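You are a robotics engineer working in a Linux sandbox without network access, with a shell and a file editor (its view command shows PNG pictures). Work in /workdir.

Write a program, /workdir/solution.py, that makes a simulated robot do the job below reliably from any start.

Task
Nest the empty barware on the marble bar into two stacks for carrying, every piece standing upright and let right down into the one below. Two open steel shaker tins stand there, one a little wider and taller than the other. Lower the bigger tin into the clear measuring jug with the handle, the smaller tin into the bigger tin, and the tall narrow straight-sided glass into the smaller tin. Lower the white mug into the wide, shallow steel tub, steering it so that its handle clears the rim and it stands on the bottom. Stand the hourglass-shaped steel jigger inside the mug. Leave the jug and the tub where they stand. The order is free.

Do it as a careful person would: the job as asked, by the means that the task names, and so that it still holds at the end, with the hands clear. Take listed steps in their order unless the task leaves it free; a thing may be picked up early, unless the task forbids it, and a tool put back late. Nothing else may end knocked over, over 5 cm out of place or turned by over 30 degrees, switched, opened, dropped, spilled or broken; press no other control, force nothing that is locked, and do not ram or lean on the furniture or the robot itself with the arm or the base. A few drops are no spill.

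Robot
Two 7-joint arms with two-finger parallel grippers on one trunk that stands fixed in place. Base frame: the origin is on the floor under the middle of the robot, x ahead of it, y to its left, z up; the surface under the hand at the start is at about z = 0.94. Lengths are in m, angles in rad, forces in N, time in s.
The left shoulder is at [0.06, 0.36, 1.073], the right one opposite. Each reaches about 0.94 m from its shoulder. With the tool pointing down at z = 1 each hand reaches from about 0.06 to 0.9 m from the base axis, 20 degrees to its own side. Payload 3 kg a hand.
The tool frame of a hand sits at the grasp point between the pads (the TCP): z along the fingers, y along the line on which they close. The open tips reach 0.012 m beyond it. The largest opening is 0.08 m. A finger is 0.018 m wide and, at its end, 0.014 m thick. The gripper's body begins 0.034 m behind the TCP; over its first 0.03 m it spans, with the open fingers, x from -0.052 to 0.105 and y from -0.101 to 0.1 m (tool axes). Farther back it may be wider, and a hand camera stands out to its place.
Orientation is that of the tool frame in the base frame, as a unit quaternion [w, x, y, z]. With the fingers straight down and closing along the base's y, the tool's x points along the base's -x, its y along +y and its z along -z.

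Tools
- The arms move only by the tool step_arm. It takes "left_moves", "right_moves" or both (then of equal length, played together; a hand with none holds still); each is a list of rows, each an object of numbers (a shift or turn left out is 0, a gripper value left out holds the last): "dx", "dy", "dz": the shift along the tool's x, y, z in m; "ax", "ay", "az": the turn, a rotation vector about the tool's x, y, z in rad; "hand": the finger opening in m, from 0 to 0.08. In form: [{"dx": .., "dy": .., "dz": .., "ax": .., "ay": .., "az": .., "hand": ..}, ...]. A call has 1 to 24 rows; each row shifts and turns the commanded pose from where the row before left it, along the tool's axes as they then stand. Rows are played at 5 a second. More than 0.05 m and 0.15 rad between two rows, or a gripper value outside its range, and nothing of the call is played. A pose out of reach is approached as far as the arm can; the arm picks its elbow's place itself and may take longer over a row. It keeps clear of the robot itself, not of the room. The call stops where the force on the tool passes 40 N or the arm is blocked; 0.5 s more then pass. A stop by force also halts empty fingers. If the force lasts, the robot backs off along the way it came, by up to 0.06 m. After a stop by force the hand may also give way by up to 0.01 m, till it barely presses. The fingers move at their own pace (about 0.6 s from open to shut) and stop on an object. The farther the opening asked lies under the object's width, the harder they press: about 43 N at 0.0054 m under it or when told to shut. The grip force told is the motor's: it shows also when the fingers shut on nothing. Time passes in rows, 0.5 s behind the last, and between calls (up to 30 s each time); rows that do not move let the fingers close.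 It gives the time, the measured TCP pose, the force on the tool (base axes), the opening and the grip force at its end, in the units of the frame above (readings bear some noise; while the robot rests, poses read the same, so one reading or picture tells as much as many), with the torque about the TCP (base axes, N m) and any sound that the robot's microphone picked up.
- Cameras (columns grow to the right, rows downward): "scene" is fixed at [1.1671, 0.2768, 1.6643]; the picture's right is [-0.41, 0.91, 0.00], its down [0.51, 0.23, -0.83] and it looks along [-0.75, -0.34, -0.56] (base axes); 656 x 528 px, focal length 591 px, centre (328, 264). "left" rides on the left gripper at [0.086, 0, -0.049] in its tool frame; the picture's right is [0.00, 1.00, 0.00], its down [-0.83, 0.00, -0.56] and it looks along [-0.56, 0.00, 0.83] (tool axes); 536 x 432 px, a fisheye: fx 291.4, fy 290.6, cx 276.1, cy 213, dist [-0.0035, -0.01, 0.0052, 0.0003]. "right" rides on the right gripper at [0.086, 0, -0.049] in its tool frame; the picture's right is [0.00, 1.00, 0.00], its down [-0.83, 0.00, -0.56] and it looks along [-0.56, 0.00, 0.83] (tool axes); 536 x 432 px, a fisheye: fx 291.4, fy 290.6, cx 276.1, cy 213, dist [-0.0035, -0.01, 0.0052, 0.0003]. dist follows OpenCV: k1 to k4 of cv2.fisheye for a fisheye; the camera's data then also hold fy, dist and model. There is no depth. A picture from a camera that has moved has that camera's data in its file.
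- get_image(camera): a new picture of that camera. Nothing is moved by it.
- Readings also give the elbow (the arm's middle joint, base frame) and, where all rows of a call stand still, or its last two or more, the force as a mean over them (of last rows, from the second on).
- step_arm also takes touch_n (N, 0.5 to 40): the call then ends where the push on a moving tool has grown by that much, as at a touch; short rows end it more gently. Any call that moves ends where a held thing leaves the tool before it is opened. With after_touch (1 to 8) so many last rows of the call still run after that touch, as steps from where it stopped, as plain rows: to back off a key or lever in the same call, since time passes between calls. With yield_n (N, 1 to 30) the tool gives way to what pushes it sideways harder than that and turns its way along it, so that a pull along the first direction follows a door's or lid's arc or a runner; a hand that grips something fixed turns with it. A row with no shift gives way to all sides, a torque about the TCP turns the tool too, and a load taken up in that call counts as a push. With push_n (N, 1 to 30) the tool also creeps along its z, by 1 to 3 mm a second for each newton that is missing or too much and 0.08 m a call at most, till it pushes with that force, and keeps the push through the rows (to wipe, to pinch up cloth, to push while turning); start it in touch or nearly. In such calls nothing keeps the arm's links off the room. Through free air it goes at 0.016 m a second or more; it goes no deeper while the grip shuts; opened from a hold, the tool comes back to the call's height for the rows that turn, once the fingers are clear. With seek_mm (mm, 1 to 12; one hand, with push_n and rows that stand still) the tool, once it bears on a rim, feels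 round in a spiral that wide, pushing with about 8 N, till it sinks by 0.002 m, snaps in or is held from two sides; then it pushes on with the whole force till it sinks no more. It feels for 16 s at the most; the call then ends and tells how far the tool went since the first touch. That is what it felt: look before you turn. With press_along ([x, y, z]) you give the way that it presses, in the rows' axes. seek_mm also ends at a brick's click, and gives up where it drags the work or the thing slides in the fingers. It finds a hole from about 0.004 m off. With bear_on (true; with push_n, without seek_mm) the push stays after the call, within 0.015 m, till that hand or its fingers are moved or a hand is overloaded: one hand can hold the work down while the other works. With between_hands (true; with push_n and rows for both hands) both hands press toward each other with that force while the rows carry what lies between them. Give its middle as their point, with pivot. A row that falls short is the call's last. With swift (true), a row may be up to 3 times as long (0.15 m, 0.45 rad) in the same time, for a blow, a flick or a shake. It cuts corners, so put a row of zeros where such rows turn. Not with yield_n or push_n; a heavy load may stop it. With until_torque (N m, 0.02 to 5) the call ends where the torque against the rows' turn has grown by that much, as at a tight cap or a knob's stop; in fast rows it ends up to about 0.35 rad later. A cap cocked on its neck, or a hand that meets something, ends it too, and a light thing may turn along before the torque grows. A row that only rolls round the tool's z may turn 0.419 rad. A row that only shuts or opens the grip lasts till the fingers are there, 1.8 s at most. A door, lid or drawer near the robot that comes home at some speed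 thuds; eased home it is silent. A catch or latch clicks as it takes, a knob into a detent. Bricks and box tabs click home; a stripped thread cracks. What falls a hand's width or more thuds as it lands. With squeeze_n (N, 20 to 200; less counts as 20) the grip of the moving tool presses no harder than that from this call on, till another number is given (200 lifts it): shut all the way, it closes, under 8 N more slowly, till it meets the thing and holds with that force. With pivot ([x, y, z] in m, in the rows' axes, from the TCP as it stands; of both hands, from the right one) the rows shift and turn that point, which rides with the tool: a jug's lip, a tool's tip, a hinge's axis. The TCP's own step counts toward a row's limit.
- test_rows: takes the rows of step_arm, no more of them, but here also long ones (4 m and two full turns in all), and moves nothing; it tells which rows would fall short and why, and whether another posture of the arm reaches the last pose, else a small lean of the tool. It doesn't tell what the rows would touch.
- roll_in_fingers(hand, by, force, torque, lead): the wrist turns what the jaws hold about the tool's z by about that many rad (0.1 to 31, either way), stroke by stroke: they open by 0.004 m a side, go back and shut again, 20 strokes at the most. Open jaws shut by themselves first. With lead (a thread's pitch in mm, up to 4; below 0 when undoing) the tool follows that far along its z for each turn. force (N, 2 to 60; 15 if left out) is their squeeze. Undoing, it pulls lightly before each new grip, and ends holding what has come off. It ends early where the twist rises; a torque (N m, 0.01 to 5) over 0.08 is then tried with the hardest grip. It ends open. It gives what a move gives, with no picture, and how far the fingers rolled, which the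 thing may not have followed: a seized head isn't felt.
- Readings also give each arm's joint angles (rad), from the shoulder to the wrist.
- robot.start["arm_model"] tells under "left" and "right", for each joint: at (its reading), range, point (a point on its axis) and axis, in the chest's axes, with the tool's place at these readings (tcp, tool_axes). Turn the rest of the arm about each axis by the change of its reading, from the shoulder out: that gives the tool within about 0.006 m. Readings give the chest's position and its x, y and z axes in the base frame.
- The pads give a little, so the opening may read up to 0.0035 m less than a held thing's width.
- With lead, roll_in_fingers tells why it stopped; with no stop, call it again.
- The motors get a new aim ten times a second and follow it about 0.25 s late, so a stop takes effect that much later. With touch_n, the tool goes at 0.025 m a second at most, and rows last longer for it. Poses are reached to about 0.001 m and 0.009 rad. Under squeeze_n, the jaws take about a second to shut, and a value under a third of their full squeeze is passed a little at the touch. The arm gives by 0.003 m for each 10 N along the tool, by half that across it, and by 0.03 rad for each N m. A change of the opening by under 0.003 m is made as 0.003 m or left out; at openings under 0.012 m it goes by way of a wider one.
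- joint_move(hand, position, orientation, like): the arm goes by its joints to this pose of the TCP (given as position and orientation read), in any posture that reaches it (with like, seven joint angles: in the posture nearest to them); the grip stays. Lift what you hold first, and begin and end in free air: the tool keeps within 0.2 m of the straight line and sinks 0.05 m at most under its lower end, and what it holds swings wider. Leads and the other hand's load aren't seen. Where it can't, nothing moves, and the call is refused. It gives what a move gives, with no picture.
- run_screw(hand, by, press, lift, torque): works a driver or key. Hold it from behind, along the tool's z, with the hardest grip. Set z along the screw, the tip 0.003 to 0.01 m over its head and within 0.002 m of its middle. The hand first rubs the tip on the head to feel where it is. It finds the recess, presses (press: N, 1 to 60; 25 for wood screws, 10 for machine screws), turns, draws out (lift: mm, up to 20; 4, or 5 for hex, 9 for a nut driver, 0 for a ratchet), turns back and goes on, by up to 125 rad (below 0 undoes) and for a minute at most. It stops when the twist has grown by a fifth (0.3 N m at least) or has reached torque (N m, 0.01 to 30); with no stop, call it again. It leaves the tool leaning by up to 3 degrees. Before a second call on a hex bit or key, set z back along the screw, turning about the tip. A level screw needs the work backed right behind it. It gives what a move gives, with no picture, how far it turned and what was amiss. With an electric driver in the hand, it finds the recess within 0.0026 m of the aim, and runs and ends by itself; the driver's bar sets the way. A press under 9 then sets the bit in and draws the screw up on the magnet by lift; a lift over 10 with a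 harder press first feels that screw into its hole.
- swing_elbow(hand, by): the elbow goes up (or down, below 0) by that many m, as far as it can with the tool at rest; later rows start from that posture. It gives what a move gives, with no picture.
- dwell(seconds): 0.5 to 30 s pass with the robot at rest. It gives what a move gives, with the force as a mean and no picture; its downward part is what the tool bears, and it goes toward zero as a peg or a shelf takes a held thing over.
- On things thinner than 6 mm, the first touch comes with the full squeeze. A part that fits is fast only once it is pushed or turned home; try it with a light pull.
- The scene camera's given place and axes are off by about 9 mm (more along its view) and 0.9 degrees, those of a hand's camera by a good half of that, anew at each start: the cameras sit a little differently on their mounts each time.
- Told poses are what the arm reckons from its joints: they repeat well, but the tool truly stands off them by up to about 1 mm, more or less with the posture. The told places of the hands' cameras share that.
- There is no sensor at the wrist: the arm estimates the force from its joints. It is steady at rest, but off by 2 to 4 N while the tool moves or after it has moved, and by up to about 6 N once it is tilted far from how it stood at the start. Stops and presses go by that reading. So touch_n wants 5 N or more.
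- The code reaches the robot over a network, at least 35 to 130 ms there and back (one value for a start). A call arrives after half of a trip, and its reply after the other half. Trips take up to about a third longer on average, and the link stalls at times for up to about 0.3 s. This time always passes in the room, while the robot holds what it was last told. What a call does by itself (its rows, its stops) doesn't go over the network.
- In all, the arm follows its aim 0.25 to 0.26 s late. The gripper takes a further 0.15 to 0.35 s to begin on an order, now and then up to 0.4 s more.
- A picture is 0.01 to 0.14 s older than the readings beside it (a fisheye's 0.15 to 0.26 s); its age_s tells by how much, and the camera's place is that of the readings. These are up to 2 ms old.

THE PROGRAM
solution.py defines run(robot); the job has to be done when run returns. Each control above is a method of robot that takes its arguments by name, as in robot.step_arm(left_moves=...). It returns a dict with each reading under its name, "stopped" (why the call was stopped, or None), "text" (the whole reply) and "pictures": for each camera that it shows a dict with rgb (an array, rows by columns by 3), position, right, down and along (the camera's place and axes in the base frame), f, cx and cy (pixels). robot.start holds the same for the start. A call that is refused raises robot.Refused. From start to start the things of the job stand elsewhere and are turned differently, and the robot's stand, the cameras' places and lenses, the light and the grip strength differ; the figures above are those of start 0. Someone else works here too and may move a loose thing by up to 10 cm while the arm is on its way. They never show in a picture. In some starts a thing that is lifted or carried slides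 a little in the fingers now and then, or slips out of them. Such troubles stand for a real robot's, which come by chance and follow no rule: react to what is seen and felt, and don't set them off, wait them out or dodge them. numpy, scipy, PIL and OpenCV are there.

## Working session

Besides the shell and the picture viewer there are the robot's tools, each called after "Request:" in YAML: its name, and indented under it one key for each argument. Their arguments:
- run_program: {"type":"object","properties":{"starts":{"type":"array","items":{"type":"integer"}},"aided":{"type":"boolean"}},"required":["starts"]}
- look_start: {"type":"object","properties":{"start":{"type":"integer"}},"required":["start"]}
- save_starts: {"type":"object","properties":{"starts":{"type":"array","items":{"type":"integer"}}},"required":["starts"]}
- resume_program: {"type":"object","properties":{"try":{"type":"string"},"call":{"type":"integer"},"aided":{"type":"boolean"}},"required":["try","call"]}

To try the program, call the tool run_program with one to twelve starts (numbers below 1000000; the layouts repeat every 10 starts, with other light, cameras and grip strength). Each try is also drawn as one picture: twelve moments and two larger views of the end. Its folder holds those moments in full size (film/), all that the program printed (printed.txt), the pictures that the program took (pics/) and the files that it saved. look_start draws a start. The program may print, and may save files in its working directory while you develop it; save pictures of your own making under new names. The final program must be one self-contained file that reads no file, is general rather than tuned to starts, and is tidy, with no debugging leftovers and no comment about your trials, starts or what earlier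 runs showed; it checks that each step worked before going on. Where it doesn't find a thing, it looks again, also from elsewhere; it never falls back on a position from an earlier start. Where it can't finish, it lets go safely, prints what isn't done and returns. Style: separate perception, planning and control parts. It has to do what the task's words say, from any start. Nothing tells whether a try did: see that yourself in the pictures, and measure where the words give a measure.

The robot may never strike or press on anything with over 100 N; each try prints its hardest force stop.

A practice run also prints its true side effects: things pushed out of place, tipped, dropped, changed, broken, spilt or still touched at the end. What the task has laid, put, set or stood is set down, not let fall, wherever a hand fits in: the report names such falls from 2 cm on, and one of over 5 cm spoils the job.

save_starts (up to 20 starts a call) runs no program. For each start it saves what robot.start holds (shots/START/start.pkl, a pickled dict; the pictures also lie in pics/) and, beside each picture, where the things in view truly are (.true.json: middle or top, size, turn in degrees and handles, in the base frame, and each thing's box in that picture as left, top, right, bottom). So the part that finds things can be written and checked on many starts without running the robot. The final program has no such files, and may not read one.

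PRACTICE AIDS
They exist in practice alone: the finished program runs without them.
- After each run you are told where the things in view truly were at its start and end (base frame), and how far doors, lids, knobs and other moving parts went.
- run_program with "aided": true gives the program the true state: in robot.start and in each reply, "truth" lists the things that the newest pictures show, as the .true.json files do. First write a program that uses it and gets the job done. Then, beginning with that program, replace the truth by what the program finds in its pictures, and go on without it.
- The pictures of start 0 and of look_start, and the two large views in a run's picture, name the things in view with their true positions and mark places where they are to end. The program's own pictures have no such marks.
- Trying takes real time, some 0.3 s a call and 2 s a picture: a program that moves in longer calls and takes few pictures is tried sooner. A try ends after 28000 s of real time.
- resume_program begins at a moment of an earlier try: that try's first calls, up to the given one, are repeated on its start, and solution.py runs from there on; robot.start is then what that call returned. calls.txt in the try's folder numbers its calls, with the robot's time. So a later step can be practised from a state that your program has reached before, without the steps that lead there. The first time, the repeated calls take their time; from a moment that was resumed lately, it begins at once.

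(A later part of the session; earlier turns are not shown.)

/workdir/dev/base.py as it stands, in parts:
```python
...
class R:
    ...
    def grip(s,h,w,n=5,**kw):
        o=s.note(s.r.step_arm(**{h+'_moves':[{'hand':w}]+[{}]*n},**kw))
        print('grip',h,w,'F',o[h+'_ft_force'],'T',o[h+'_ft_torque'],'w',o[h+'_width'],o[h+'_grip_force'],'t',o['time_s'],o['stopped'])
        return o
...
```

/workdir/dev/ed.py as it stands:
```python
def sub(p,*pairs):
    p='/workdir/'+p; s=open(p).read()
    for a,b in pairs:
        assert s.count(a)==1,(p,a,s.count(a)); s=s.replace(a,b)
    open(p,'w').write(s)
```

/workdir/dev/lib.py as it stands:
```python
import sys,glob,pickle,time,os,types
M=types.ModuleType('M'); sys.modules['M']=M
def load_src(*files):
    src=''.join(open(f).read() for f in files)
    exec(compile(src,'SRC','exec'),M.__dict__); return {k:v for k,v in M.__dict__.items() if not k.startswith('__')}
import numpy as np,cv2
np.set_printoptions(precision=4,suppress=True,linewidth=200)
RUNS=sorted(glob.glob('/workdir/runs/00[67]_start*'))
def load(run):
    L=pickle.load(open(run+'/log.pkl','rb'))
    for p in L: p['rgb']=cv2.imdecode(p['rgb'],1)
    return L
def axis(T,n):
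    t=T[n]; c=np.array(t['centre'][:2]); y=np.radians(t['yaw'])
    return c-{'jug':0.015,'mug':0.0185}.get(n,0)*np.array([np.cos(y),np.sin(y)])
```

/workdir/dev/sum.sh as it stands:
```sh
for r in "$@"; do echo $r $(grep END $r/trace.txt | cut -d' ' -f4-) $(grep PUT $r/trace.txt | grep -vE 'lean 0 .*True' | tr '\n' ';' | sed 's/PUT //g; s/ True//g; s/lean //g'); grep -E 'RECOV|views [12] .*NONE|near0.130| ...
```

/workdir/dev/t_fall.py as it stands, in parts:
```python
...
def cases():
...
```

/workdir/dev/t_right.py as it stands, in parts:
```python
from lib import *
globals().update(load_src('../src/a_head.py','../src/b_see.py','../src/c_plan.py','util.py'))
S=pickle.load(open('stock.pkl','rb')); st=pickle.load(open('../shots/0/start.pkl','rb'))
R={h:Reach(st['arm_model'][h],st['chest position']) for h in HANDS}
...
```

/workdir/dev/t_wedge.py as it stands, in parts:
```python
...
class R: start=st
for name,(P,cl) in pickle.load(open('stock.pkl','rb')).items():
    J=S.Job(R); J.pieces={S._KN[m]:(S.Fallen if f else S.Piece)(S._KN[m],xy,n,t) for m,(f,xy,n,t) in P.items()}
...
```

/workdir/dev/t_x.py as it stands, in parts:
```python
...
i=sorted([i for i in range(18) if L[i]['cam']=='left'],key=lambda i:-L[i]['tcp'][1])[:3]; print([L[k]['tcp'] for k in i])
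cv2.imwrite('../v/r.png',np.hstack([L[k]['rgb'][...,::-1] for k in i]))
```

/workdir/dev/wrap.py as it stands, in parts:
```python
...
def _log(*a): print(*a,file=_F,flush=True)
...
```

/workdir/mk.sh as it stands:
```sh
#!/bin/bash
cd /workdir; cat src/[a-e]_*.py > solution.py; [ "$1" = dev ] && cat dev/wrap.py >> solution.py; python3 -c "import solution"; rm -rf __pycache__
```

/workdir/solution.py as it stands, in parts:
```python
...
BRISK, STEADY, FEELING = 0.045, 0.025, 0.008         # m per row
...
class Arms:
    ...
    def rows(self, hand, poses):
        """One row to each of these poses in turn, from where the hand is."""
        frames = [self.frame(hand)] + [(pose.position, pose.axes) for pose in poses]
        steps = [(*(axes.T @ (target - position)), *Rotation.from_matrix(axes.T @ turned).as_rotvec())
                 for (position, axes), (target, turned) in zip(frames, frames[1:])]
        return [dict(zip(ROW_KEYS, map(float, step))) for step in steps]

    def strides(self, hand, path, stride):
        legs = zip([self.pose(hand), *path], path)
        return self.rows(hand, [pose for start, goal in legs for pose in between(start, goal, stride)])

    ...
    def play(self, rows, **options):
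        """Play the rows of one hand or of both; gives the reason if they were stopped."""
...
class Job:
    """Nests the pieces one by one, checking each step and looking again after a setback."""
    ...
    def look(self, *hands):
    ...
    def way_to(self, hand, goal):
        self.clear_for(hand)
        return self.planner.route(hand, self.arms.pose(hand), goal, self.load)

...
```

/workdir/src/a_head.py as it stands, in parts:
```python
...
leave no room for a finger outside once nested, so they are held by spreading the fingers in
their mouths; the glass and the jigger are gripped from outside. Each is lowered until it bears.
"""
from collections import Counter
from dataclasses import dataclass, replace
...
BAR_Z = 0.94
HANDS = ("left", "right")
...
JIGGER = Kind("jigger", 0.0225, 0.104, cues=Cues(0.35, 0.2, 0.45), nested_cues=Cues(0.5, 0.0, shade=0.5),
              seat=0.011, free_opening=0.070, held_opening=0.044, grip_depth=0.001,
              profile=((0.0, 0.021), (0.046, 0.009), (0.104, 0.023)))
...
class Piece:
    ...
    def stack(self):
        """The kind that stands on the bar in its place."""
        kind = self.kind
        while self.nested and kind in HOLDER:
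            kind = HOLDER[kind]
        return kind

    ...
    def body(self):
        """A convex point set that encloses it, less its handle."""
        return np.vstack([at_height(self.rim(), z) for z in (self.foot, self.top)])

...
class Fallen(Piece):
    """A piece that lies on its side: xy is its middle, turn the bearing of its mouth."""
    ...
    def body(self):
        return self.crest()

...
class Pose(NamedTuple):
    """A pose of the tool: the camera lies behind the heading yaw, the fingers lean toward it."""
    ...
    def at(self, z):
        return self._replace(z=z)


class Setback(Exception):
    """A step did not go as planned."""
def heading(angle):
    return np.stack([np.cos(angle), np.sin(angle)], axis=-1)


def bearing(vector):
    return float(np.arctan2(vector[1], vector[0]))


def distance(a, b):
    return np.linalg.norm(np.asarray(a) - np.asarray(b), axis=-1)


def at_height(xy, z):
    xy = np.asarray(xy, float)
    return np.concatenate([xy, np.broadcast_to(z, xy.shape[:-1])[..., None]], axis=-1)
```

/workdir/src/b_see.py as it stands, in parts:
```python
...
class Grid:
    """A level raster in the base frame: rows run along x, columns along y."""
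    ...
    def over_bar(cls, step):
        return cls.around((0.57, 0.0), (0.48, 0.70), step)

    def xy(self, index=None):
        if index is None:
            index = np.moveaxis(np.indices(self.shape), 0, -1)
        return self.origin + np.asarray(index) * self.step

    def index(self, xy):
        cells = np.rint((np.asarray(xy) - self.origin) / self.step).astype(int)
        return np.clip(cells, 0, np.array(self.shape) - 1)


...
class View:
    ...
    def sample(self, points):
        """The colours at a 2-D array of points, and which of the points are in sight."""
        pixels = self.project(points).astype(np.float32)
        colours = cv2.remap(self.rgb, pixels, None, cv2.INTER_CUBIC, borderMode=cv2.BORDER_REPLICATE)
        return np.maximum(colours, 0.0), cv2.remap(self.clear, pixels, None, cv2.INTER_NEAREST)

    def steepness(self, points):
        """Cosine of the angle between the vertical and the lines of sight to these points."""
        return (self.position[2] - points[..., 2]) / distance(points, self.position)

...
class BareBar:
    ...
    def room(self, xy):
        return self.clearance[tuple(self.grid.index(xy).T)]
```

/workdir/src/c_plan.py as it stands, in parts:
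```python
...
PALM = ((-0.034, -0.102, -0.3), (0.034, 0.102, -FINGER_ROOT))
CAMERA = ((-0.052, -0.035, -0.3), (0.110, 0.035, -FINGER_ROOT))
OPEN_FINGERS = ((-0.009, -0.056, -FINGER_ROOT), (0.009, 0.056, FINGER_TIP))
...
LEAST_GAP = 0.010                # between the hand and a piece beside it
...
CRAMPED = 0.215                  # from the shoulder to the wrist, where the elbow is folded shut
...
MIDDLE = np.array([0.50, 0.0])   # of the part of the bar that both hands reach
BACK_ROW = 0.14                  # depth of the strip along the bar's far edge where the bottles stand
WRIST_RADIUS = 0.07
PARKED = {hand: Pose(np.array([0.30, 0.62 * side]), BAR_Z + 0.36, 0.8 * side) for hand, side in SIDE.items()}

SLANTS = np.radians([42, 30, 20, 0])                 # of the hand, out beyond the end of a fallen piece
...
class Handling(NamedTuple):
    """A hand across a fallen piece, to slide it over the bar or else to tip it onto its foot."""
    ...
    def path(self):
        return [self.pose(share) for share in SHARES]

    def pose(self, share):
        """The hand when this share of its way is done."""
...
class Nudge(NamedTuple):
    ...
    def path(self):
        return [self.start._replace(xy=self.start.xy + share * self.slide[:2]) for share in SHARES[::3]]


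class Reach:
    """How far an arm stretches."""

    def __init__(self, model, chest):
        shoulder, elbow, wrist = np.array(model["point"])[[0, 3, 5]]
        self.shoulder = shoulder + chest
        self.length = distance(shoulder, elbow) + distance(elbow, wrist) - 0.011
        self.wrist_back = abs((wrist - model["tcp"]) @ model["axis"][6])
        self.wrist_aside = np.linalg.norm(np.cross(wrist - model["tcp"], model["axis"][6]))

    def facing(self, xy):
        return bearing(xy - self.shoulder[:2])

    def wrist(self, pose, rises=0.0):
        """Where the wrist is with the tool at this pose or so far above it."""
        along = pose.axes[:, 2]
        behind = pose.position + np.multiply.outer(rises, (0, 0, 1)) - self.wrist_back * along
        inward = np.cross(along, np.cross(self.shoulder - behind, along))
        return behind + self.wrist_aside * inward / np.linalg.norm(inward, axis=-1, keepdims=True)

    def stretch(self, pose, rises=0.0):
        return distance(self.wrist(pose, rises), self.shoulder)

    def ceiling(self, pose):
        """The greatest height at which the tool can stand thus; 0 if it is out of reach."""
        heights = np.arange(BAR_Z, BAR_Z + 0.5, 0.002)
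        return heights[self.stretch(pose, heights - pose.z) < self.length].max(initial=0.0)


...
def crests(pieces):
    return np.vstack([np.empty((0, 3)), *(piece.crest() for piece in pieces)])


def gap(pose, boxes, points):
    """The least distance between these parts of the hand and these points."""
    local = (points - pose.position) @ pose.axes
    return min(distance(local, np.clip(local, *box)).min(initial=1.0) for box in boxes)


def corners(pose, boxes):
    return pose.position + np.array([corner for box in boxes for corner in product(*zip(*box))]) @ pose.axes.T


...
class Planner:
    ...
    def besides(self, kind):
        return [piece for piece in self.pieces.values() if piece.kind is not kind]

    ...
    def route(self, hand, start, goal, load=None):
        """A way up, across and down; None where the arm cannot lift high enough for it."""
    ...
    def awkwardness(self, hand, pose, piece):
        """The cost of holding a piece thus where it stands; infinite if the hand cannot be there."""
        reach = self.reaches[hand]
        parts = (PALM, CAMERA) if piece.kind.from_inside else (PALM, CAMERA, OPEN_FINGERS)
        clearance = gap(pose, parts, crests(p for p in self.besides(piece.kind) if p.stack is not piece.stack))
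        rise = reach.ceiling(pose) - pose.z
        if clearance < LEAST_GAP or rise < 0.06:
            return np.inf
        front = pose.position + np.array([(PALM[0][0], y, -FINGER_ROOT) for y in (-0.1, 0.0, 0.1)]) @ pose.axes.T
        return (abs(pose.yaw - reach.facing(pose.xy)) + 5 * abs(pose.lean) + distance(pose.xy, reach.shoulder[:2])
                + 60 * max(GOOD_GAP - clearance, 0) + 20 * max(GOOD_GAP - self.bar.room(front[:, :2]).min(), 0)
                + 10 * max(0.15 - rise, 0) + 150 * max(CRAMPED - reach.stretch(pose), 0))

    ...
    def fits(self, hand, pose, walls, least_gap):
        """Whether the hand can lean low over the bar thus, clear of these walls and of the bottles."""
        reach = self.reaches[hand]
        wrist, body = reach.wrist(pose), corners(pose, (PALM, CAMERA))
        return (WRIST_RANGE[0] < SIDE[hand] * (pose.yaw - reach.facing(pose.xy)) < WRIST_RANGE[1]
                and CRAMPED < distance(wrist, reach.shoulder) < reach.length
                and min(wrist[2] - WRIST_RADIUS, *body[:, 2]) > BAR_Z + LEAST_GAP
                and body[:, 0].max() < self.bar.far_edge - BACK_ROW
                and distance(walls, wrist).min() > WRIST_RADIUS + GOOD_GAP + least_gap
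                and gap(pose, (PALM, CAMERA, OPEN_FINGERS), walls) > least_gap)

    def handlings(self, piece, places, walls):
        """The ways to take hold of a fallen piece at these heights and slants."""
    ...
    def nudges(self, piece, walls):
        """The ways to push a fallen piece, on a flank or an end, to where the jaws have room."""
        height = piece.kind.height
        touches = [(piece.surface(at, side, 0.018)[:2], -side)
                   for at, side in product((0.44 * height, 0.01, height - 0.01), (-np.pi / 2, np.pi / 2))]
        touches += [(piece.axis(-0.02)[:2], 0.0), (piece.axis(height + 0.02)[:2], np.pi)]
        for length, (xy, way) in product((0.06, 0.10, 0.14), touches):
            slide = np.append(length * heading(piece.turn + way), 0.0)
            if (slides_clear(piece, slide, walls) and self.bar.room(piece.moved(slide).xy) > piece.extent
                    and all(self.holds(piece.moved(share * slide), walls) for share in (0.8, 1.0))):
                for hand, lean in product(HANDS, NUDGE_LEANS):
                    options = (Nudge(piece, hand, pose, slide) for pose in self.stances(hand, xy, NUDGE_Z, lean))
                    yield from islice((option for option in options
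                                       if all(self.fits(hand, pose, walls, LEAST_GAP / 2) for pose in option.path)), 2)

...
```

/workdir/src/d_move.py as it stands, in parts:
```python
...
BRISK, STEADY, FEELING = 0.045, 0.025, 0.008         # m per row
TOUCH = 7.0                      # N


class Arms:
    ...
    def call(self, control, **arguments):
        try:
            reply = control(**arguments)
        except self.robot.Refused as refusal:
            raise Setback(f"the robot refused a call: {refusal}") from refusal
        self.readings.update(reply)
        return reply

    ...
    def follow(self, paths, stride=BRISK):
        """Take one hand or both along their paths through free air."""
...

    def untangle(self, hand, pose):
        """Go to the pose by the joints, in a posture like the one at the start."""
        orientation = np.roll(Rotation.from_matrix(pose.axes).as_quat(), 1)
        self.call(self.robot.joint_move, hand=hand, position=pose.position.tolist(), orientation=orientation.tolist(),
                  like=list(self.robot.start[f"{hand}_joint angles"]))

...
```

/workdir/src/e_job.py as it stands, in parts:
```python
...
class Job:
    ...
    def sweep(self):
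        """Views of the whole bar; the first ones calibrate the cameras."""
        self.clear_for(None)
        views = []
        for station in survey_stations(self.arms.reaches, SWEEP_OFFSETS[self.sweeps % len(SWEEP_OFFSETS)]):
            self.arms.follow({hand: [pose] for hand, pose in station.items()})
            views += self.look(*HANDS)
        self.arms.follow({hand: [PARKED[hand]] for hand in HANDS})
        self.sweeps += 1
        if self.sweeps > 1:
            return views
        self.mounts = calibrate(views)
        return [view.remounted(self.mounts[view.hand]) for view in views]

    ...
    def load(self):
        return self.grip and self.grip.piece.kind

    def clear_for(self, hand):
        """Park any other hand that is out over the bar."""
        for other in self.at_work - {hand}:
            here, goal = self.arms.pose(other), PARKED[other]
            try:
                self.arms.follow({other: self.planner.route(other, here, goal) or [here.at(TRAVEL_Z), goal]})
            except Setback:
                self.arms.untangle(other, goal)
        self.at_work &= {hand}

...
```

```bash
cd /workdir && python3 - <<'EOF'
import sys; sys.path.insert(0,'dev')
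from ed import sub
sub('src/c_plan.py',
("""        self.length = distance(shoulder, elbow) + distance(elbow, wrist) - 0.011
""","""        self.upper_arm, self.forearm = distance(shoulder, elbow), distance(elbow, wrist)
        self.length = self.upper_arm + self.forearm - 0.011
"""),
("""    def stretch(self, pose, rises=0.0):
""",'''    def elbow(self, pose):
        """Where the elbow is, swung up, with the tool at this pose."""
        line = self.wrist(pose) - self.shoulder
        span = np.clip(np.linalg.norm(line), CRAMPED, self.length)
        rise = (np.arctan2(line[2], np.hypot(*line[:2]))
                + np.arccos((self.upper_arm ** 2 + span ** 2 - self.forearm ** 2) / (2 * self.upper_arm * span)))
        return self.shoulder + self.upper_arm * at_height(np.cos(rise) * heading(bearing(line)), np.sin(rise))

    def elbow_clears(self, pose, points):
        offsets = points - self.elbow(pose)
        return not np.any((distance(offsets[:, :2], 0.0) < ELBOW_ASIDE) & (offsets[:, 2] > -ELBOW_BELOW))

    def stretch(self, pose, rises=0.0):
'''),
("""WRIST_RADIUS = 0.07
""","""WRIST_RADIUS = 0.07
ELBOW_ASIDE, ELBOW_BELOW = 0.15, 0.10                # room kept round the middle of the elbow
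"""),
("""        clearance = gap(pose, parts, crests(p for p in self.besides(piece.kind) if p.stack is not piece.stack))
        rise = reach.ceiling(pose) - pose.z
        if clearance < LEAST_GAP or rise < 0.06:
""","""        others = crests(other for other in self.besides(piece.kind) if other.stack is not piece.stack)
        clearance, rise = gap(pose, parts, others), reach.ceiling(pose) - pose.z
        if clearance < LEAST_GAP or rise < 0.06 or not reach.elbow_clears(pose, others):
"""),
("""                and gap(pose, (PALM, CAMERA, OPEN_FINGERS), walls) > least_gap)
""","""                and gap(pose, (PALM, CAMERA, OPEN_FINGERS), walls) > least_gap
                and reach.elbow_clears(pose, walls))
"""),
('''    """How far an arm stretches."""''','''    """How far an arm stretches, and where its wrist and elbow then are."""'''))
sub('src/d_move.py',
('''    def untangle(self, hand, pose):
''','''    def park(self, paths):
        """Take hands along their paths to where they rest, and swing up an elbow that has sagged."""
        self.follow(paths)
        for hand in paths:
            if self.readings[f"{hand}_elbow"][2] < self.reaches[hand].elbow(PARKED[hand])[2] - MOST_SAG:
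                self.call(self.robot.swing_elbow, hand=hand, by=0.2)

    def untangle(self, hand, pose):
'''),
("""TOUCH = 7.0                      # N
""","""TOUCH = 7.0                      # N
MOST_SAG = 0.04                  # of an elbow at rest
"""))
sub('src/e_job.py',
("self.arms.follow({hand: [PARKED[hand]] for hand in HANDS})","self.arms.park({hand: [PARKED[hand]] for hand in HANDS})"),
("self.arms.follow({other: self.planner.route(","self.arms.park({other: self.planner.route("))
EOF
cd dev; cat > t_elb.py <<'EOF'
from lib import *
import re
globals().update(load_src('../src/a_head.py','../src/b_see.py','../src/c_plan.py','util.py'))
st=pickle.load(open('../shots/0/start.pkl','rb')); R={h:Reach(st['arm_model'][h],st['chest position']) for h in HANDS}
print(R['left'].elbow(PARKED['left']))
H=Handling(Fallen(JIGGER,np.array([0.561,0.229]),turn=np.radians(127)),'left',0.099,-np.pi,np.radians(20)); print([R['left'].elbow(p.at(p.z+0.15)).round(2) for p in H.path[::3]],R['left'].elbow(H.path[-1]))
D=[];PK=[]
for f in glob.glob('../runs/021_*/trace.txt'):
    t=open(f).read(); PK+=re.findall(r'clear_for .*elb (\S+)',t)
    for m in re.finditer(r'PUT (\w+) (\w+) lean (\S+) yaw \S+ -> (\S+) .*?put_down/let_go/set_fingers 5 (\[.*?\]).*?elb (\S+)',t,re.S):
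        p=eval(m[5]); D.append((R[m[2]].elbow(Pose(np.array(p[:2]),p[2],np.radians(float(m[4])),np.radians(float(m[3]))))[2],float(m[6])))
D=np.array(sorted(D)); print(D[:14].T.round(2),(D[:,0]-D[:,1]).max(),sorted(Counter(PK).items()))
EOF
python3 t_elb.py; timeout 500 python3 t_right.py 15
```

```text
[-0.0122  0.2818  1.3818]
[array([0.03, 0.36, 1.4 ]), array([0.08, 0.36, 1.4 ]), array([0.17, 0.32, 1.38]), array([0.26, 0.25, 1.31]), array([0.3 , 0.2 , 1.22])] [0.3218 0.192  1.1728]
[[1.26 1.27 1.27 1.27 1.28 1.28 1.28 1.31 1.32 1.32 1.33 1.33 1.35 1.36]
 [1.26 1.26 1.26 1.26 1.28 1.28 1.28 1.31 1.32 1.32 1.32 1.32 1.35 1.36]] 0.007923154375414132 [('1.35', 1), ('1.36', 4), ('1.37', 28), ('1.38', 5)]
[(('glass', 'H1'), 53), (('glass', 'H2'), 111), (('glass', 'N1'), 1), (('jigger', 'H1'), 7), (('jigger', 'H2'), 104), (('jigger', 'N1'), 18), (('jigger', 'none'), 36)] time mean 0.3 max 6.0
```

```bash
cd /workdir && sed -i 's/ELBOW_ASIDE, ELBOW_BELOW = 0.15, 0.10 /ELBOW_ASIDE, ELBOW_BELOW = 0.15, 0.11 /' src/c_plan.py && cd dev && timeout 500 python3 t_right.py 15 v
```

```text
39 jigger [ 0.91   -0.1134] 336 edge 1.05 t 0.5 mid gap 0.236 mouth gap 0.232
39 jigger [ 0.9039 -0.0174] 138 edge 1.05 t 0.5 mid gap 0.329 mouth gap 0.359
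39 jigger [ 0.9177 -0.0654] 107 edge 1.05 t 0.2 mid gap 0.285 mouth gap 0.330
42 jigger [0.8716 0.0027] 116 edge 1.01 t 0.3 mid gap 0.254 mouth gap 0.271
42 jigger [ 0.8209 -0.1715] 195 edge 1.01 t 0.5 mid gap 0.126 mouth gap 0.074
42 jigger [ 0.7726 -0.173 ] 50 edge 1.01 t 0.2 mid gap 0.079 mouth gap 0.124
42 jigger [0.8726 0.0067] 153 edge 1.01 t 0.5 mid gap 0.257 mouth gap 0.243
60 jigger [ 0.7338 -0.1676] 27 edge 0.98 t 0.4 mid gap 0.071 mouth gap 0.120
61 jigger [ 0.5518 -0.0566] 9 edge 0.97 t 0.4 mid gap 0.052 mouth gap 0.035
61 jigger [ 0.6031 -0.0394] 151 edge 0.97 t 0.4 mid gap 0.044 mouth gap 0.067
61 jigger [ 0.5196 -0.0179] 272 edge 0.97 t 0.6 mid gap 0.030 mouth gap 0.025
62 jigger [ 0.7409 -0.1588] 31 edge 1.02 t 0.6 mid gap 0.053 mouth gap 0.105
63 jigger [0.8835 0.1293] 336 edge 1.02 t 0.3 mid gap 0.356 mouth gap 0.358
63 jigger [ 0.6825 -0.1369] 297 edge 1.02 t 0.4 mid gap 0.061 mouth gap 0.011
63 jigger [ 0.8768 -0.0093] 51 edge 1.02 t 0.4 mid gap 0.230 mouth gap 0.281
63 jigger [0.8441 0.1366] 72 edge 1.02 t 0.4 mid gap 0.350 mouth gap 0.401
63 jigger [0.8403 0.0526] 294 edge 1.02 t 0.5 mid gap 0.269 mouth gap 0.235
63 jigger [ 0.844  -0.1108] 5 edge 1.02 t 0.4 mid gap 0.128 mouth gap 0.166
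63 jigger [ 0.8505 -0.1028] 4 edge 1.02 t 0.4 mid gap 0.138 mouth gap 0.176
64 jigger [ 0.7033 -0.2056] 12 edge 0.94 t 0.3 mid gap 0.055 mouth gap 0.105
64 jigger [ 0.7259 -0.1787] 254 edge 0.94 t 0.1 mid gap 0.089 mouth gap 0.052
65 jigger [ 0.7644 -0.2374] 346 edge 0.97 t 0.3 mid gap 0.049 mouth gap 0.083
65 jigger [ 0.7966 -0.1271] 302 edge 0.97 t 0.4 mid gap 0.156 mouth gap 0.138
65 jigger [ 0.6781 -0.2228] 8 edge 0.97 t 0.3 mid gap 0.026 mouth gap 0.046
65 jigger [ 0.7191 -0.2411] 162 edge 0.97 t 0.3 mid gap 0.019 mouth gap 0.023
65 jigger [ 0.7542 -0.1819] 268 edge 0.97 t 0.4 mid gap 0.087 mouth gap 0.044
65 jigger [ 0.846 -0.291] 41 edge 0.97 t 0.2 mid gap 0.099 mouth gap 0.145
65 jigger [ 0.808  -0.1705] 12 edge 0.97 t 0.5 mid gap 0.128 mouth gap 0.171
68 jigger [0.8918 0.0449] 3 edge 1.02 t 0.5 mid gap 0.239 mouth gap 0.285
68 jigger [0.8213 0.081 ] 100 edge 1.02 t 0.5 mid gap 0.209 mouth gap 0.243
68 jigger [ 0.706  -0.0626] 147 edge 1.02 t 0.4 mid gap 0.026 mouth gap 0.025
68 jigger [0.8897 0.0722] 17 edge 1.02 t 0.4 mid gap 0.254 mouth gap 0.303
68 jigger [ 0.7628 -0.0453] 136 edge 1.02 t 0.4 mid gap 0.082 mouth gap 0.079
69 jigger [0.9099 0.0556] 138 edge 1.05 t 0.5 mid gap 0.402 mouth gap 0.432
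69 jigger [ 0.8654 -0.1417] 114 edge 1.05 t 0.6 mid gap 0.200 mouth gap 0.246
69 jigger [ 0.8676 -0.1464] 302 edge 1.05 t 0.6 mid gap 0.196 mouth gap 0.158
69 jigger [0.8669 0.0038] 72 edge 1.05 t 0.5 mid gap 0.345 mouth gap 0.396
[(('glass', 'H1'), 53), (('glass', 'H2'), 111), (('glass', 'N1'), 1), (('jigger', 'H1'), 7), (('jigger', 'H2'), 104), (('jigger', 'N1'), 17), (('jigger', 'none'), 37)] time mean 0.3 max 4.4
```

```bash
cd /workdir/dev && cat > t_y.py <<'EOF'
from t_fall import *
S=pickle.load(open('stock.pkl','rb')); seen=set(); ims=[]
for name,n,T,V,C,d in cases():
    if name in seen or name not in ('61','63','64','65','69','62'): continue
    seen.add(name); g=Grid.over_bar(0.004); pts=at_height(g.xy(),BAR_Z); L=[]
    for v in V:
        c,s=v.sample(pts); L.append(np.ma.array(c,mask=np.repeat(((s==0)|(v.steepness(pts)<0.5))[...,None],3,2)))
    im=np.ascontiguousarray(np.clip(np.ma.median(np.ma.stack(L),axis=0).filled(0)*1.6,0,255).astype(np.uint8)[...,::-1]); cl=S[name][1]
    im=cv2.resize(im,None,fx=2,fy=2); c2=cv2.resize(cl,None,fx=2,fy=2)
    for lv,col in ((0.001,(0,0,255)),(0.05,(0,255,0))): cv2.drawContours(im,cv2.findContours((c2>lv).astype(np.uint8),cv2.RETR_LIST,1)[0],-1,col,1)
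    e=g.xy()[(cl==0).mean(1)<0.7,0,0].max(); im[2*g.index((e-0.14,0))[0]]=(255,255,0); ims.append(im[230:])
cv2.imwrite('../v/r.png',np.vstack([np.hstack(ims[i:i+2]) for i in (0,2,4)]))
EOF
python3 t_y.py
```

```text
(no output)
```

View /workdir/v/r.png

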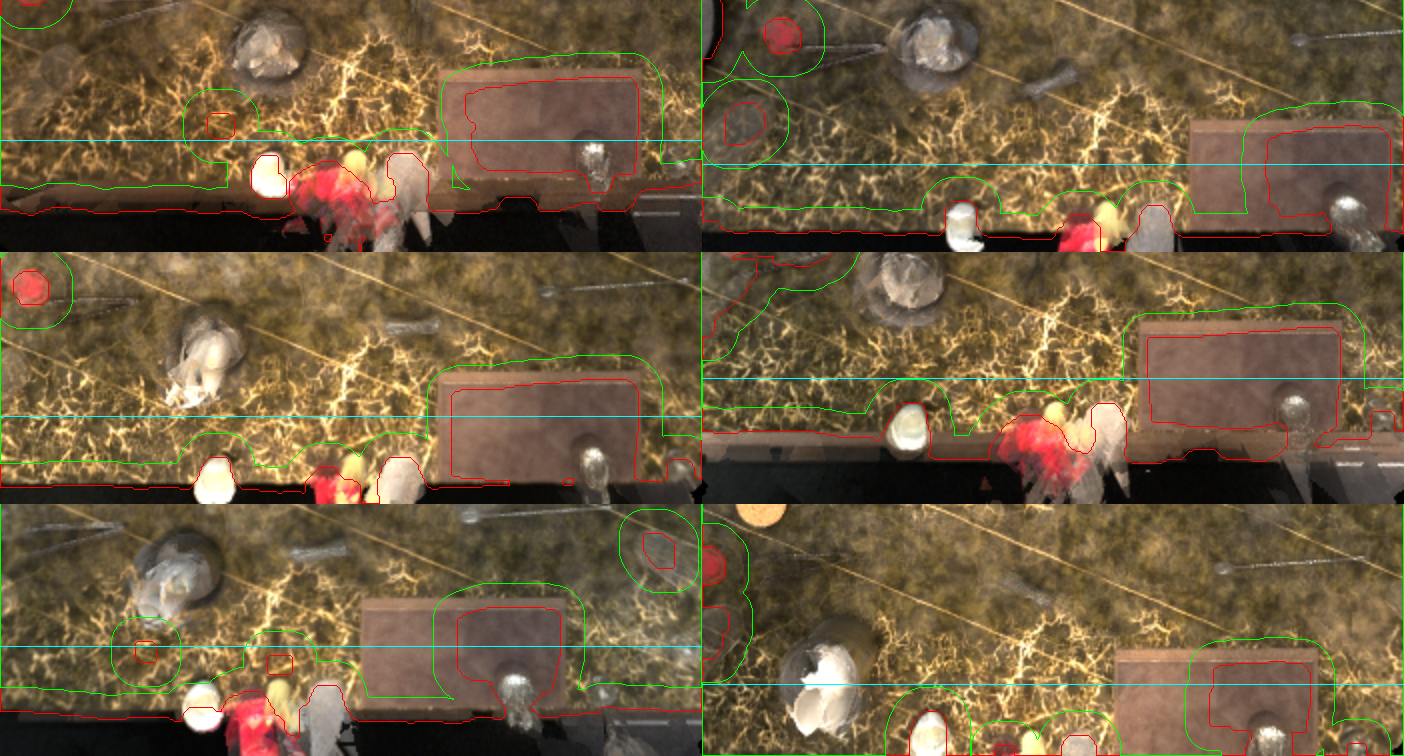

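```bash
cd /workdir && python3 - <<'EOF'
import sys; sys.path.insert(0,'dev')
from ed import sub
sub('src/c_plan.py',
("""BACK_ROW = 0.14                  # depth of the strip along the bar's far edge where the bottles stand
""","""BACK_ROW = 0.15                  # depth of the strip along the bar's far edge where the bottles stand
BOTTLE_GAP = 0.045
"""),
("""        wrist, body = reach.wrist(pose), corners(pose, (PALM, CAMERA))
""","""        wrist, body = reach.wrist(pose), corners(pose, (PALM, CAMERA))
        in_back_row = body[body[:, 0] > self.bar.far_edge - BACK_ROW, :2]
"""),
("""                and body[:, 0].max() < self.bar.far_edge - BACK_ROW
""","""                and np.all(self.bar.room(in_back_row) > BOTTLE_GAP)
"""),
("product((0.06, 0.10, 0.14), touches)","product((0.06, 0.10, 0.14, 0.04), touches)"))
EOF
cd dev && timeout 500 python3 t_right.py 15 v
```

```text
39 jigger [ 0.9177 -0.0654] 107 edge 1.05 t 0.4 mid gap 0.285 mouth gap 0.330
42 jigger [0.8716 0.0027] 116 edge 1.01 t 0.7 mid gap 0.254 mouth gap 0.271
61 jigger [ 0.5518 -0.0566] 9 edge 0.97 t 0.6 mid gap 0.052 mouth gap 0.035
61 jigger [ 0.6031 -0.0394] 151 edge 0.97 t 0.6 mid gap 0.044 mouth gap 0.067
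61 jigger [ 0.5196 -0.0179] 272 edge 0.97 t 1.0 mid gap 0.030 mouth gap 0.025
63 jigger [0.8835 0.1293] 336 edge 1.02 t 0.6 mid gap 0.356 mouth gap 0.358
63 jigger [ 0.6825 -0.1369] 297 edge 1.02 t 0.8 mid gap 0.061 mouth gap 0.011
63 jigger [ 0.8505 -0.1028] 4 edge 1.02 t 0.8 mid gap 0.138 mouth gap 0.176
65 jigger [ 0.7644 -0.2374] 346 edge 0.97 t 0.4 mid gap 0.049 mouth gap 0.083
65 jigger [ 0.6781 -0.2228] 8 edge 0.97 t 0.4 mid gap 0.026 mouth gap 0.046
65 jigger [ 0.7191 -0.2411] 162 edge 0.97 t 0.5 mid gap 0.019 mouth gap 0.023
65 jigger [ 0.7542 -0.1819] 268 edge 0.97 t 0.7 mid gap 0.087 mouth gap 0.044
65 jigger [ 0.846 -0.291] 41 edge 0.97 t 0.3 mid gap 0.099 mouth gap 0.145
65 jigger [ 0.808  -0.1705] 12 edge 0.97 t 0.7 mid gap 0.128 mouth gap 0.171
68 jigger [ 0.706  -0.0626] 147 edge 1.02 t 0.6 mid gap 0.026 mouth gap 0.025
69 jigger [0.8669 0.0038] 72 edge 1.05 t 0.8 mid gap 0.345 mouth gap 0.396
[(('glass', 'H1'), 52), (('glass', 'H2'), 112), (('glass', 'N1'), 1), (('jigger', 'H1'), 7), (('jigger', 'H2'), 119), (('jigger', 'N1'), 23), (('jigger', 'none'), 16)] time mean 0.3 max 4.5
```

```bash
cd /workdir && python3 - <<'EOF'
import sys; sys.path.insert(0,'dev')
from ed import sub
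sub('src/a_head.py',("""Each is lowered until it bears.
""","""Each is lowered until it bears.
A piece that is moved or slips from the fingers is looked for again, and stood up if it fell over.
"""))
EOF
cat > dev/drop.py <<'EOF'

import os
_rng=np.random.default_rng(int(''.join(c for c in os.getcwd().split('start')[-1] if c.isdigit()) or 0)); _dropped=set(); _pd2=Job.put_down
def _drop(self,pose,nested):
    k=self.load; h=self.grip.hand
    if k.from_inside or k in _dropped: return _pd2(self,pose,nested)
    _dropped.add(k); rows=self.arms.strides(h,self.way_to(h,pose)[:-1],STEADY)
    i=min(int(_rng.integers(8,max(9,len(rows)-8))),18); rows=(rows+[{}]*4)[:i+4]; rows[i]=dict(rows[i],hand=0.08)
    self.arms.play({h:rows}); self.look(h); _log('DROPPED',_NK[k],i,_T[_NK[k]]['centre'],_T[_NK[k]]['tilt']); raise Setback('dropped')
Job.put_down=_drop
_nu=Job.nudge
def _n(self,s): _log('NUDGE',s.hand,np.round(s.start.xy,3),np.degrees([s.start.yaw,s.start.lean]).round(),s.slide.round(3),'turn',round(np.degrees(s.piece.turn))); return _nu(self,s)
Job.nudge=_n
MOST_ATTEMPTS=7
EOF
sed -i 's/WEDGE|NUDGE/WEDGE|NUDGE|DROPPED/' dev/sum.sh
./mk.sh && cd dev && timeout 400 python3 mock.py 10 0 0.02 | tail -3; cd ..; ./mk.sh dev; cat dev/drop.py >> solution.py; python3 -B -c "import solution"
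```

```text
0.0 {'ok': 10, 'held': 0}
0.02 {'cannot': 4, 'held': 0, 'ok': 5, 'undone': 1}
```

Request:
run_program:
  starts: [80,81,82,83,84,85,86,87,88,89]
  aided: true

```text
start 80: the program ran to its end; ended at 556 s after 343 calls; force stops 0; side effects: none; picture: runs/026_start80/film.png
truly, at the start (base frame, m): extra large spare shaker tin middle [0.418, 0.056, 0.997], turned 61.0 degrees; measuring jug middle [0.378, -0.126, 1.012], turned -173.0 degrees; shaker tin middle [0.735, -0.045, 0.99], turned -38.0 degrees; tall spoon glass middle [0.363, 0.288, 1.015], turned 15.0 degrees; mug middle [0.416, -0.284, 0.987], turned 54.0 degrees; steel ice tub middle [0.638, -0.282, 0.976], turned 166.0 degrees; steel jigger middle [0.658, 0.1, 0.992], turned -35.0 degrees; steel ice tongs middle [0.571, -0.485, 0.951], turned -82.0 degrees
truly, at the end (base frame, m): extra large spare shaker tin middle [0.392, -0.125, 1.001], turned 25.0 degrees; measuring jug middle [0.378, -0.126, 1.012], turned -173.0 degrees; shaker tin middle [0.392, -0.124, 0.999], turned -43.0 degrees; tall spoon glass middle [0.392, -0.125, 1.043], turned -25.0 degrees; mug middle [0.634, -0.285, 0.991], turned 7.0 degrees; steel ice tub middle [0.638, -0.282, 0.976], turned 166.0 degrees; steel jigger middle [0.615, -0.285, 1.003], turned -97.0 degrees; coaster middle [0.44, -0.58, 0.943], turned -78.0 degrees
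truly, parts that move: white flip lid turns from 0 (shut) to 165 (open) degrees: -0 at the start, -0 to -0 on the way, -0 at the end
bigger tin: the bigger tin is not seen where it was; looking again
jigger: dropped; looking again
jigger: stopped in row 6 (right hand): the held thing left the tool; the commanded pose is now the measured one; looking again
tall glass: dropped; looking again
Both stacks are nested.

start 81: the program ran to its end; ended at 501 s after 315 calls; force stops 0; side effects: none; picture: runs/026_start81/film.png
truly, at the start (base frame, m): extra large spare shaker tin middle [0.232, 0.043, 0.997], turned 122.0 degrees; measuring jug middle [0.435, -0.072, 1.012], turned -101.0 degrees; shaker tin middle [0.617, 0.177, 0.99], turned -84.0 degrees; tall spoon glass middle [0.408, 0.422, 1.015], turned -160.0 degrees; mug middle [0.244, -0.377, 0.987], turned 35.0 degrees; steel ice tub middle [0.634, -0.158, 0.976], turned 148.0 degrees; steel jigger middle [0.513, 0.135, 0.992], turned -139.0 degrees; steel pourer middle [0.877, 0.103, 1.257], turned -88.0 degrees
truly, at the end (base frame, m): extra large spare shaker tin middle [0.438, -0.058, 1.001], turned 91.0 degrees; measuring jug middle [0.435, -0.072, 1.012], turned -101.0 degrees; shaker tin middle [0.438, -0.059, 0.999], turned -121.0 degrees; tall spoon glass middle [0.438, -0.058, 1.043], turned 146.0 degrees; mug middle [0.633, -0.162, 0.991], turned 63.0 degrees; steel ice tub middle [0.634, -0.158, 0.976], turned 148.0 degrees; steel jigger middle [0.623, -0.178, 1.003], turned -140.0 degrees; coaster middle [0.39, -0.53, 0.943], turned -78.0 degrees; bar spoon middle [0.515, 0.518, 0.945], turned -86.0 degrees
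truly, parts that move: white flip lid turns from 0 (shut) to 165 (open) degrees: -0 at the start, -0 to -0 on the way, -0 at the end
jigger: dropped; looking again
tall glass: dropped; looking again
Both stacks are nested.

start 82: the program ran to its end; ended at 388 s after 253 calls; force stops 0; side effects: jigger tipped; jigger was dropped, not set down; picture: runs/026_start82/film.png
truly, at the start (base frame, m): extra large spare shaker tin middle [0.505, -0.014, 0.997], turned -160.0 degrees; measuring jug middle [0.351, 0.039, 1.012], turned -89.0 degrees; shaker tin middle [0.642, 0.289, 0.99], turned -106.0 degrees; tall spoon glass middle [0.47, 0.275, 1.015], turned -142.0 degrees; mug middle [0.399, -0.205, 0.987], turned 58.0 degrees; steel ice tub middle [0.623, -0.216, 0.976], turned -174.0 degrees; steel jigger middle [0.656, -0.078, 0.992], turned -97.0 degrees; steel ice tongs middle [0.66, -0.423, 0.951], turned -82.0 degrees; coaster middle [0.49, -0.43, 0.943], turned -78.0 degrees
truly, at the end (base frame, m): extra large spare shaker tin middle [0.35, 0.055, 1.001], turned -128.0 degrees; measuring jug middle [0.351, 0.039, 1.012], turned -89.0 degrees; shaker tin middle [0.351, 0.055, 0.999], turned -145.0 degrees; tall spoon glass middle [0.351, 0.056, 1.043], turned -178.0 degrees; mug middle [0.62, -0.217, 0.991], turned 50.0 degrees; steel ice tub middle [0.623, -0.216, 0.976], turned -174.0 degrees; steel jigger middle [0.634, -0.141, 1.026], turned -84.0 degrees; coaster middle [0.49, -0.43, 0.943], turned -78.0 degrees
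truly, parts that move: white flip lid turns from 0 (shut) to 165 (open) degrees: -0 at the start, -0 to -0 on the way, -0 at the end
jigger: dropped; looking again
tall glass: dropped; looking again
Not done: the jigger is not in the mug.

start 83: the program ran to its end; ended at 463 s after 277 calls; force stops 0; side effects: none; picture: runs/026_start83/film.png
truly, at the start (base frame, m): extra large spare shaker tin middle [0.533, 0.157, 0.997], turned -84.0 degrees; measuring jug middle [0.507, -0.098, 1.012], turned -20.0 degrees; shaker tin middle [0.719, 0.262, 0.99], turned 84.0 degrees; tall spoon glass middle [0.366, 0.135, 1.015], turned 84.0 degrees; mug middle [0.325, -0.276, 0.987], turned 180.0 degrees; steel ice tub middle [0.717, -0.272, 0.976], turned 6.0 degrees; steel jigger middle [0.779, 0.106, 0.992], turned 70.0 degrees; steel pourer middle [0.977, 0.103, 1.257], turned -88.0 degrees
truly, at the end (base frame, m): extra large spare shaker tin middle [0.494, -0.093, 1.001], turned -100.0 degrees; measuring jug middle [0.507, -0.098, 1.012], turned -20.0 degrees; shaker tin middle [0.494, -0.094, 0.999], turned 48.0 degrees; tall spoon glass middle [0.493, -0.093, 1.043], turned 59.0 degrees; mug middle [0.719, -0.272, 0.991], turned 172.0 degrees; steel ice tub middle [0.717, -0.272, 0.976], turned 6.0 degrees; steel jigger middle [0.736, -0.274, 1.003], turned 124.0 degrees; coaster middle [0.49, -0.53, 0.943], turned -78.0 degrees
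truly, parts that move: white flip lid turns from 0 (shut) to 165 (open) degrees: -0 at the start, -0 to -0 on the way, -0 at the end
smaller tin: the smaller tin is not seen where it was; looking again
jigger: dropped; looking again
tall glass: dropped; looking again
Both stacks are nested.

start 84: the program ran to its end; ended at 337 s after 203 calls; force stops 0; side effects: none; picture: runs/026_start84/film.png
truly, at the start (base frame, m): extra large spare shaker tin middle [0.309, 0.047, 0.997], turned -24.0 degrees; measuring jug middle [0.406, -0.193, 1.012], turned -96.0 degrees; shaker tin middle [0.685, -0.108, 0.99], turned 97.0 degrees; tall spoon glass middle [0.266, 0.211, 1.015], turned -148.0 degrees; mug middle [0.242, -0.288, 0.987], turned 19.0 degrees; steel ice tub middle [0.593, -0.278, 0.976], turned 1.0 degrees; steel jigger middle [0.577, -0.139, 0.992], turned -75.0 degrees; steel pourer middle [0.877, 0.103, 1.257], turned -88.0 degrees
truly, at the end (base frame, m): extra large spare shaker tin middle [0.412, -0.18, 1.001], turned -46.0 degrees; measuring jug middle [0.406, -0.193, 1.012], turned -96.0 degrees; shaker tin middle [0.411, -0.18, 0.999], turned 93.0 degrees; tall spoon glass middle [0.411, -0.18, 1.043], turned 163.0 degrees; mug middle [0.588, -0.282, 0.991], turned 3.0 degrees; steel ice tub middle [0.593, -0.278, 0.976], turned 1.0 degrees; steel jigger middle [0.57, -0.284, 1.003], turned -124.0 degrees; coaster middle [0.39, -0.53, 0.943], turned -78.0 degrees; bar spoon middle [0.514, 0.518, 0.945], turned -86.0 degrees; steel ice tongs middle [0.56, -0.522, 0.951], turned -82.0 degrees
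truly, parts that move: white flip lid turns from 0 (shut) to 165 (open) degrees: -0 at the start, -0 to -0 on the way, -0 at the end
jigger: dropped; looking again
tall glass: dropped; looking again
tall glass: stopped in row 5 (right hand): the held thing left the tool; the commanded pose is now the measured one; looking again
Both stacks are nested.

start 85: the program ran to its end; ended at 629 s after 389 calls; force stops 0; side effects: jigger was dropped, not set down; spoon glass was dropped, not set down; picture: runs/026_start85/film.png
truly, at the start (base frame, m): extra large spare shaker tin middle [0.339, 0.169, 0.997], turned 157.0 degrees; measuring jug middle [0.401, -0.133, 1.012], turned -26.0 degrees; shaker tin middle [0.653, -0.02, 0.99], turned 86.0 degrees; tall spoon glass middle [0.388, 0.304, 1.015], turned -107.0 degrees; mug middle [0.424, -0.309, 0.987], turned 129.0 degrees; steel ice tub middle [0.675, -0.326, 0.976], turned 173.0 degrees; steel jigger middle [0.677, -0.133, 0.992], turned -84.0 degrees
truly, at the end (base frame, m): extra large spare shaker tin middle [0.388, -0.126, 1.001], turned 131.0 degrees; measuring jug middle [0.401, -0.133, 1.012], turned -26.0 degrees; shaker tin middle [0.387, -0.126, 0.999], turned 92.0 degrees; tall spoon glass middle [0.388, -0.125, 1.043], turned -161.0 degrees; mug middle [0.676, -0.328, 0.991], turned 127.0 degrees; steel ice tub middle [0.675, -0.326, 0.976], turned 173.0 degrees; steel jigger middle [0.687, -0.343, 1.003], turned 31.0 degrees; coaster middle [0.44, -0.68, 0.943], turned -78.0 degrees
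truly, parts that move: white flip lid turns from 0 (shut) to 165 (open) degrees: -0 at the start, -0 to -0 on the way, -0 at the end; kitchen scale tare button slides from 0 (shut) to 2 (open) mm: -0 at the start, -0 to -0 on the way, -0 at the end
jigger: dropped; looking again
tall glass: dropped; looking again
jigger: neither hand can get at it as it lies; looking again
Both stacks are nested.

start 86: the program ran to its end; ended at 433 s after 269 calls; force stops 0; side effects: none; picture: runs/026_start86/film.png
truly, at the start (base frame, m): extra large spare shaker tin middle [0.386, 0.397, 0.997], turned -121.0 degrees; measuring jug middle [0.306, 0.099, 1.012], turned 135.0 degrees; shaker tin middle [0.578, 0.243, 0.99], turned -107.0 degrees; tall spoon glass middle [0.401, 0.277, 1.015], turned -105.0 degrees; mug middle [0.284, -0.224, 0.987], turned -82.0 degrees; steel ice tub middle [0.642, -0.154, 0.976], turned 162.0 degrees; steel jigger middle [0.599, 0.036, 0.992], turned 175.0 degrees; steel ice tongs middle [0.559, -0.388, 0.951], turned -82.0 degrees
truly, at the end (base frame, m): extra large spare shaker tin middle [0.317, 0.093, 1.001], turned 178.0 degrees; measuring jug middle [0.306, 0.099, 1.012], turned 135.0 degrees; shaker tin middle [0.317, 0.093, 0.999], turned -140.0 degrees; tall spoon glass middle [0.317, 0.093, 1.043], turned -138.0 degrees; mug middle [0.64, -0.153, 0.991], turned -97.0 degrees; steel ice tub middle [0.642, -0.154, 0.976], turned 162.0 degrees; steel jigger middle [0.641, -0.135, 1.003], turned 107.0 degrees; coaster middle [0.39, -0.53, 0.943], turned -78.0 degrees; bar spoon middle [0.515, 0.518, 0.945], turned -86.0 degrees
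truly, parts that move: white flip lid turns from 0 (shut) to 165 (open) degrees: -0 at the start, -0 to -0 on the way, -0 at the end
bigger tin: the bigger tin is not seen where it was; looking again
jigger: dropped; looking again
tall glass: dropped; looking again
Both stacks are nested.

start 87: the program ran to its end; ended at 514 s after 327 calls; force stops 0; side effects: none; picture: runs/026_start87/film.png
truly, at the start (base frame, m): extra large spare shaker tin middle [0.384, 0.38, 0.997], turned -103.0 degrees; measuring jug middle [0.463, -0.002, 1.012], turned 146.0 degrees; shaker tin middle [0.649, 0.074, 0.99], turned -2.0 degrees; tall spoon glass middle [0.365, 0.169, 1.015], turned -20.0 degrees; mug middle [0.395, -0.33, 0.987], turned 58.0 degrees; steel ice tub middle [0.78, -0.179, 0.976], turned 29.0 degrees; steel jigger middle [0.63, -0.055, 0.992], turned 78.0 degrees; steel ice tongs middle [0.659, -0.4, 0.951], turned -82.0 degrees
truly, at the end (base frame, m): extra large spare shaker tin middle [0.476, -0.011, 1.001], turned -148.0 degrees; measuring jug middle [0.463, -0.002, 1.012], turned 146.0 degrees; shaker tin middle [0.475, -0.011, 0.999], turned -25.0 degrees; tall spoon glass middle [0.476, -0.01, 1.043], turned -30.0 degrees; mug middle [0.78, -0.182, 0.991], turned 70.0 degrees; steel ice tub middle [0.78, -0.179, 0.976], turned 29.0 degrees; steel jigger middle [0.774, -0.2, 1.003], turned 65.0 degrees; coaster middle [0.49, -0.53, 0.943], turned -78.0 degrees
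truly, parts that move: white flip lid turns from 0 (shut) to 165 (open) degrees: -0 at the start, -0 to -0 on the way, -0 at the end
jigger: dropped; looking again
jigger: the jigger bore on something before it was down; looking again
tall glass: dropped; looking again
Both stacks are nested.

start 88: the program ran to its end; ended at 400 s after 255 calls; force stops 0; side effects: jigger tipped; picture: runs/026_start88/film.png
truly, at the start (base frame, m): extra large spare shaker tin middle [0.467, 0.323, 0.997], turned -26.0 degrees; measuring jug middle [0.377, -0.092, 1.012], turned 81.0 degrees; shaker tin middle [0.648, 0.223, 0.99], turned 61.0 degrees; tall spoon glass middle [0.343, 0.341, 1.015], turned -145.0 degrees; mug middle [0.431, -0.372, 0.987], turned 124.0 degrees; steel ice tub middle [0.628, -0.13, 0.976], turned 50.0 degrees; steel jigger middle [0.787, 0.103, 0.992], turned -150.0 degrees; bar spoon middle [0.614, 0.518, 0.945], turned -86.0 degrees; steel pourer middle [0.977, 0.103, 1.257], turned -88.0 degrees
truly, at the end (base frame, m): extra large spare shaker tin middle [0.374, -0.106, 1.001], turned -123.0 degrees; measuring jug middle [0.377, -0.092, 1.012], turned 81.0 degrees; shaker tin middle [0.374, -0.106, 0.999], turned 18.0 degrees; tall spoon glass middle [0.374, -0.106, 1.043], turned 169.0 degrees; mug middle [0.632, -0.141, 0.991], turned 150.0 degrees; steel ice tub middle [0.629, -0.131, 0.976], turned 50.0 degrees; steel jigger middle [0.929, -0.05, 0.962], turned 8.0 degrees; coaster middle [0.49, -0.53, 0.943], turned -78.0 degrees
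truly, parts that move: white flip lid turns from 0 (shut) to 165 (open) degrees: -0 at the start, -0 to -0 on the way, -0 at the end
jigger: dropped; looking again
tall glass: dropped; looking again
Not done: the jigger is not in the mug.

start 89: the program ran to its end; ended at 310 s after 185 calls; force stops 0; side effects: spoon glass was dropped, not set down; jigger was dropped, not set down; picture: runs/026_start89/film.png
truly, at the start (base frame, m): extra large spare shaker tin middle [0.484, 0.147, 0.997], turned 108.0 degrees; measuring jug middle [0.424, -0.214, 1.012], turned 64.0 degrees; shaker tin middle [0.66, -0.182, 0.99], turned 88.0 degrees; tall spoon glass middle [0.579, 0.361, 1.015], turned 68.0 degrees; mug middle [0.422, -0.415, 0.987], turned -130.0 degrees; steel ice tub middle [0.836, -0.419, 0.976], turned -37.0 degrees; steel jigger middle [0.786, 0.019, 0.992], turned 160.0 degrees
truly, at the end (base frame, m): extra large spare shaker tin middle [0.417, -0.227, 1.001], turned 79.0 degrees; measuring jug middle [0.424, -0.214, 1.012], turned 64.0 degrees; shaker tin middle [0.417, -0.227, 0.999], turned 93.0 degrees; tall spoon glass middle [0.417, -0.227, 1.043], turned 17.0 degrees; mug middle [0.839, -0.419, 0.991], turned 172.0 degrees; steel ice tub middle [0.836, -0.419, 0.976], turned -37.0 degrees; steel jigger middle [0.858, -0.42, 1.003], turned 128.0 degrees; coaster middle [0.54, -0.58, 0.943], turned -78.0 degrees
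truly, parts that move: white flip lid turns from 0 (shut) to 165 (open) degrees: -0 at the start, -0 to -0 on the way, -0 at the end; coaster drawer slides from 0 (shut) to 330 (open) mm: 0 at the start, 0 to 0 on the way, 0 at the end
jigger: dropped; looking again
tall glass: dropped; looking again
Both stacks are nested.
```

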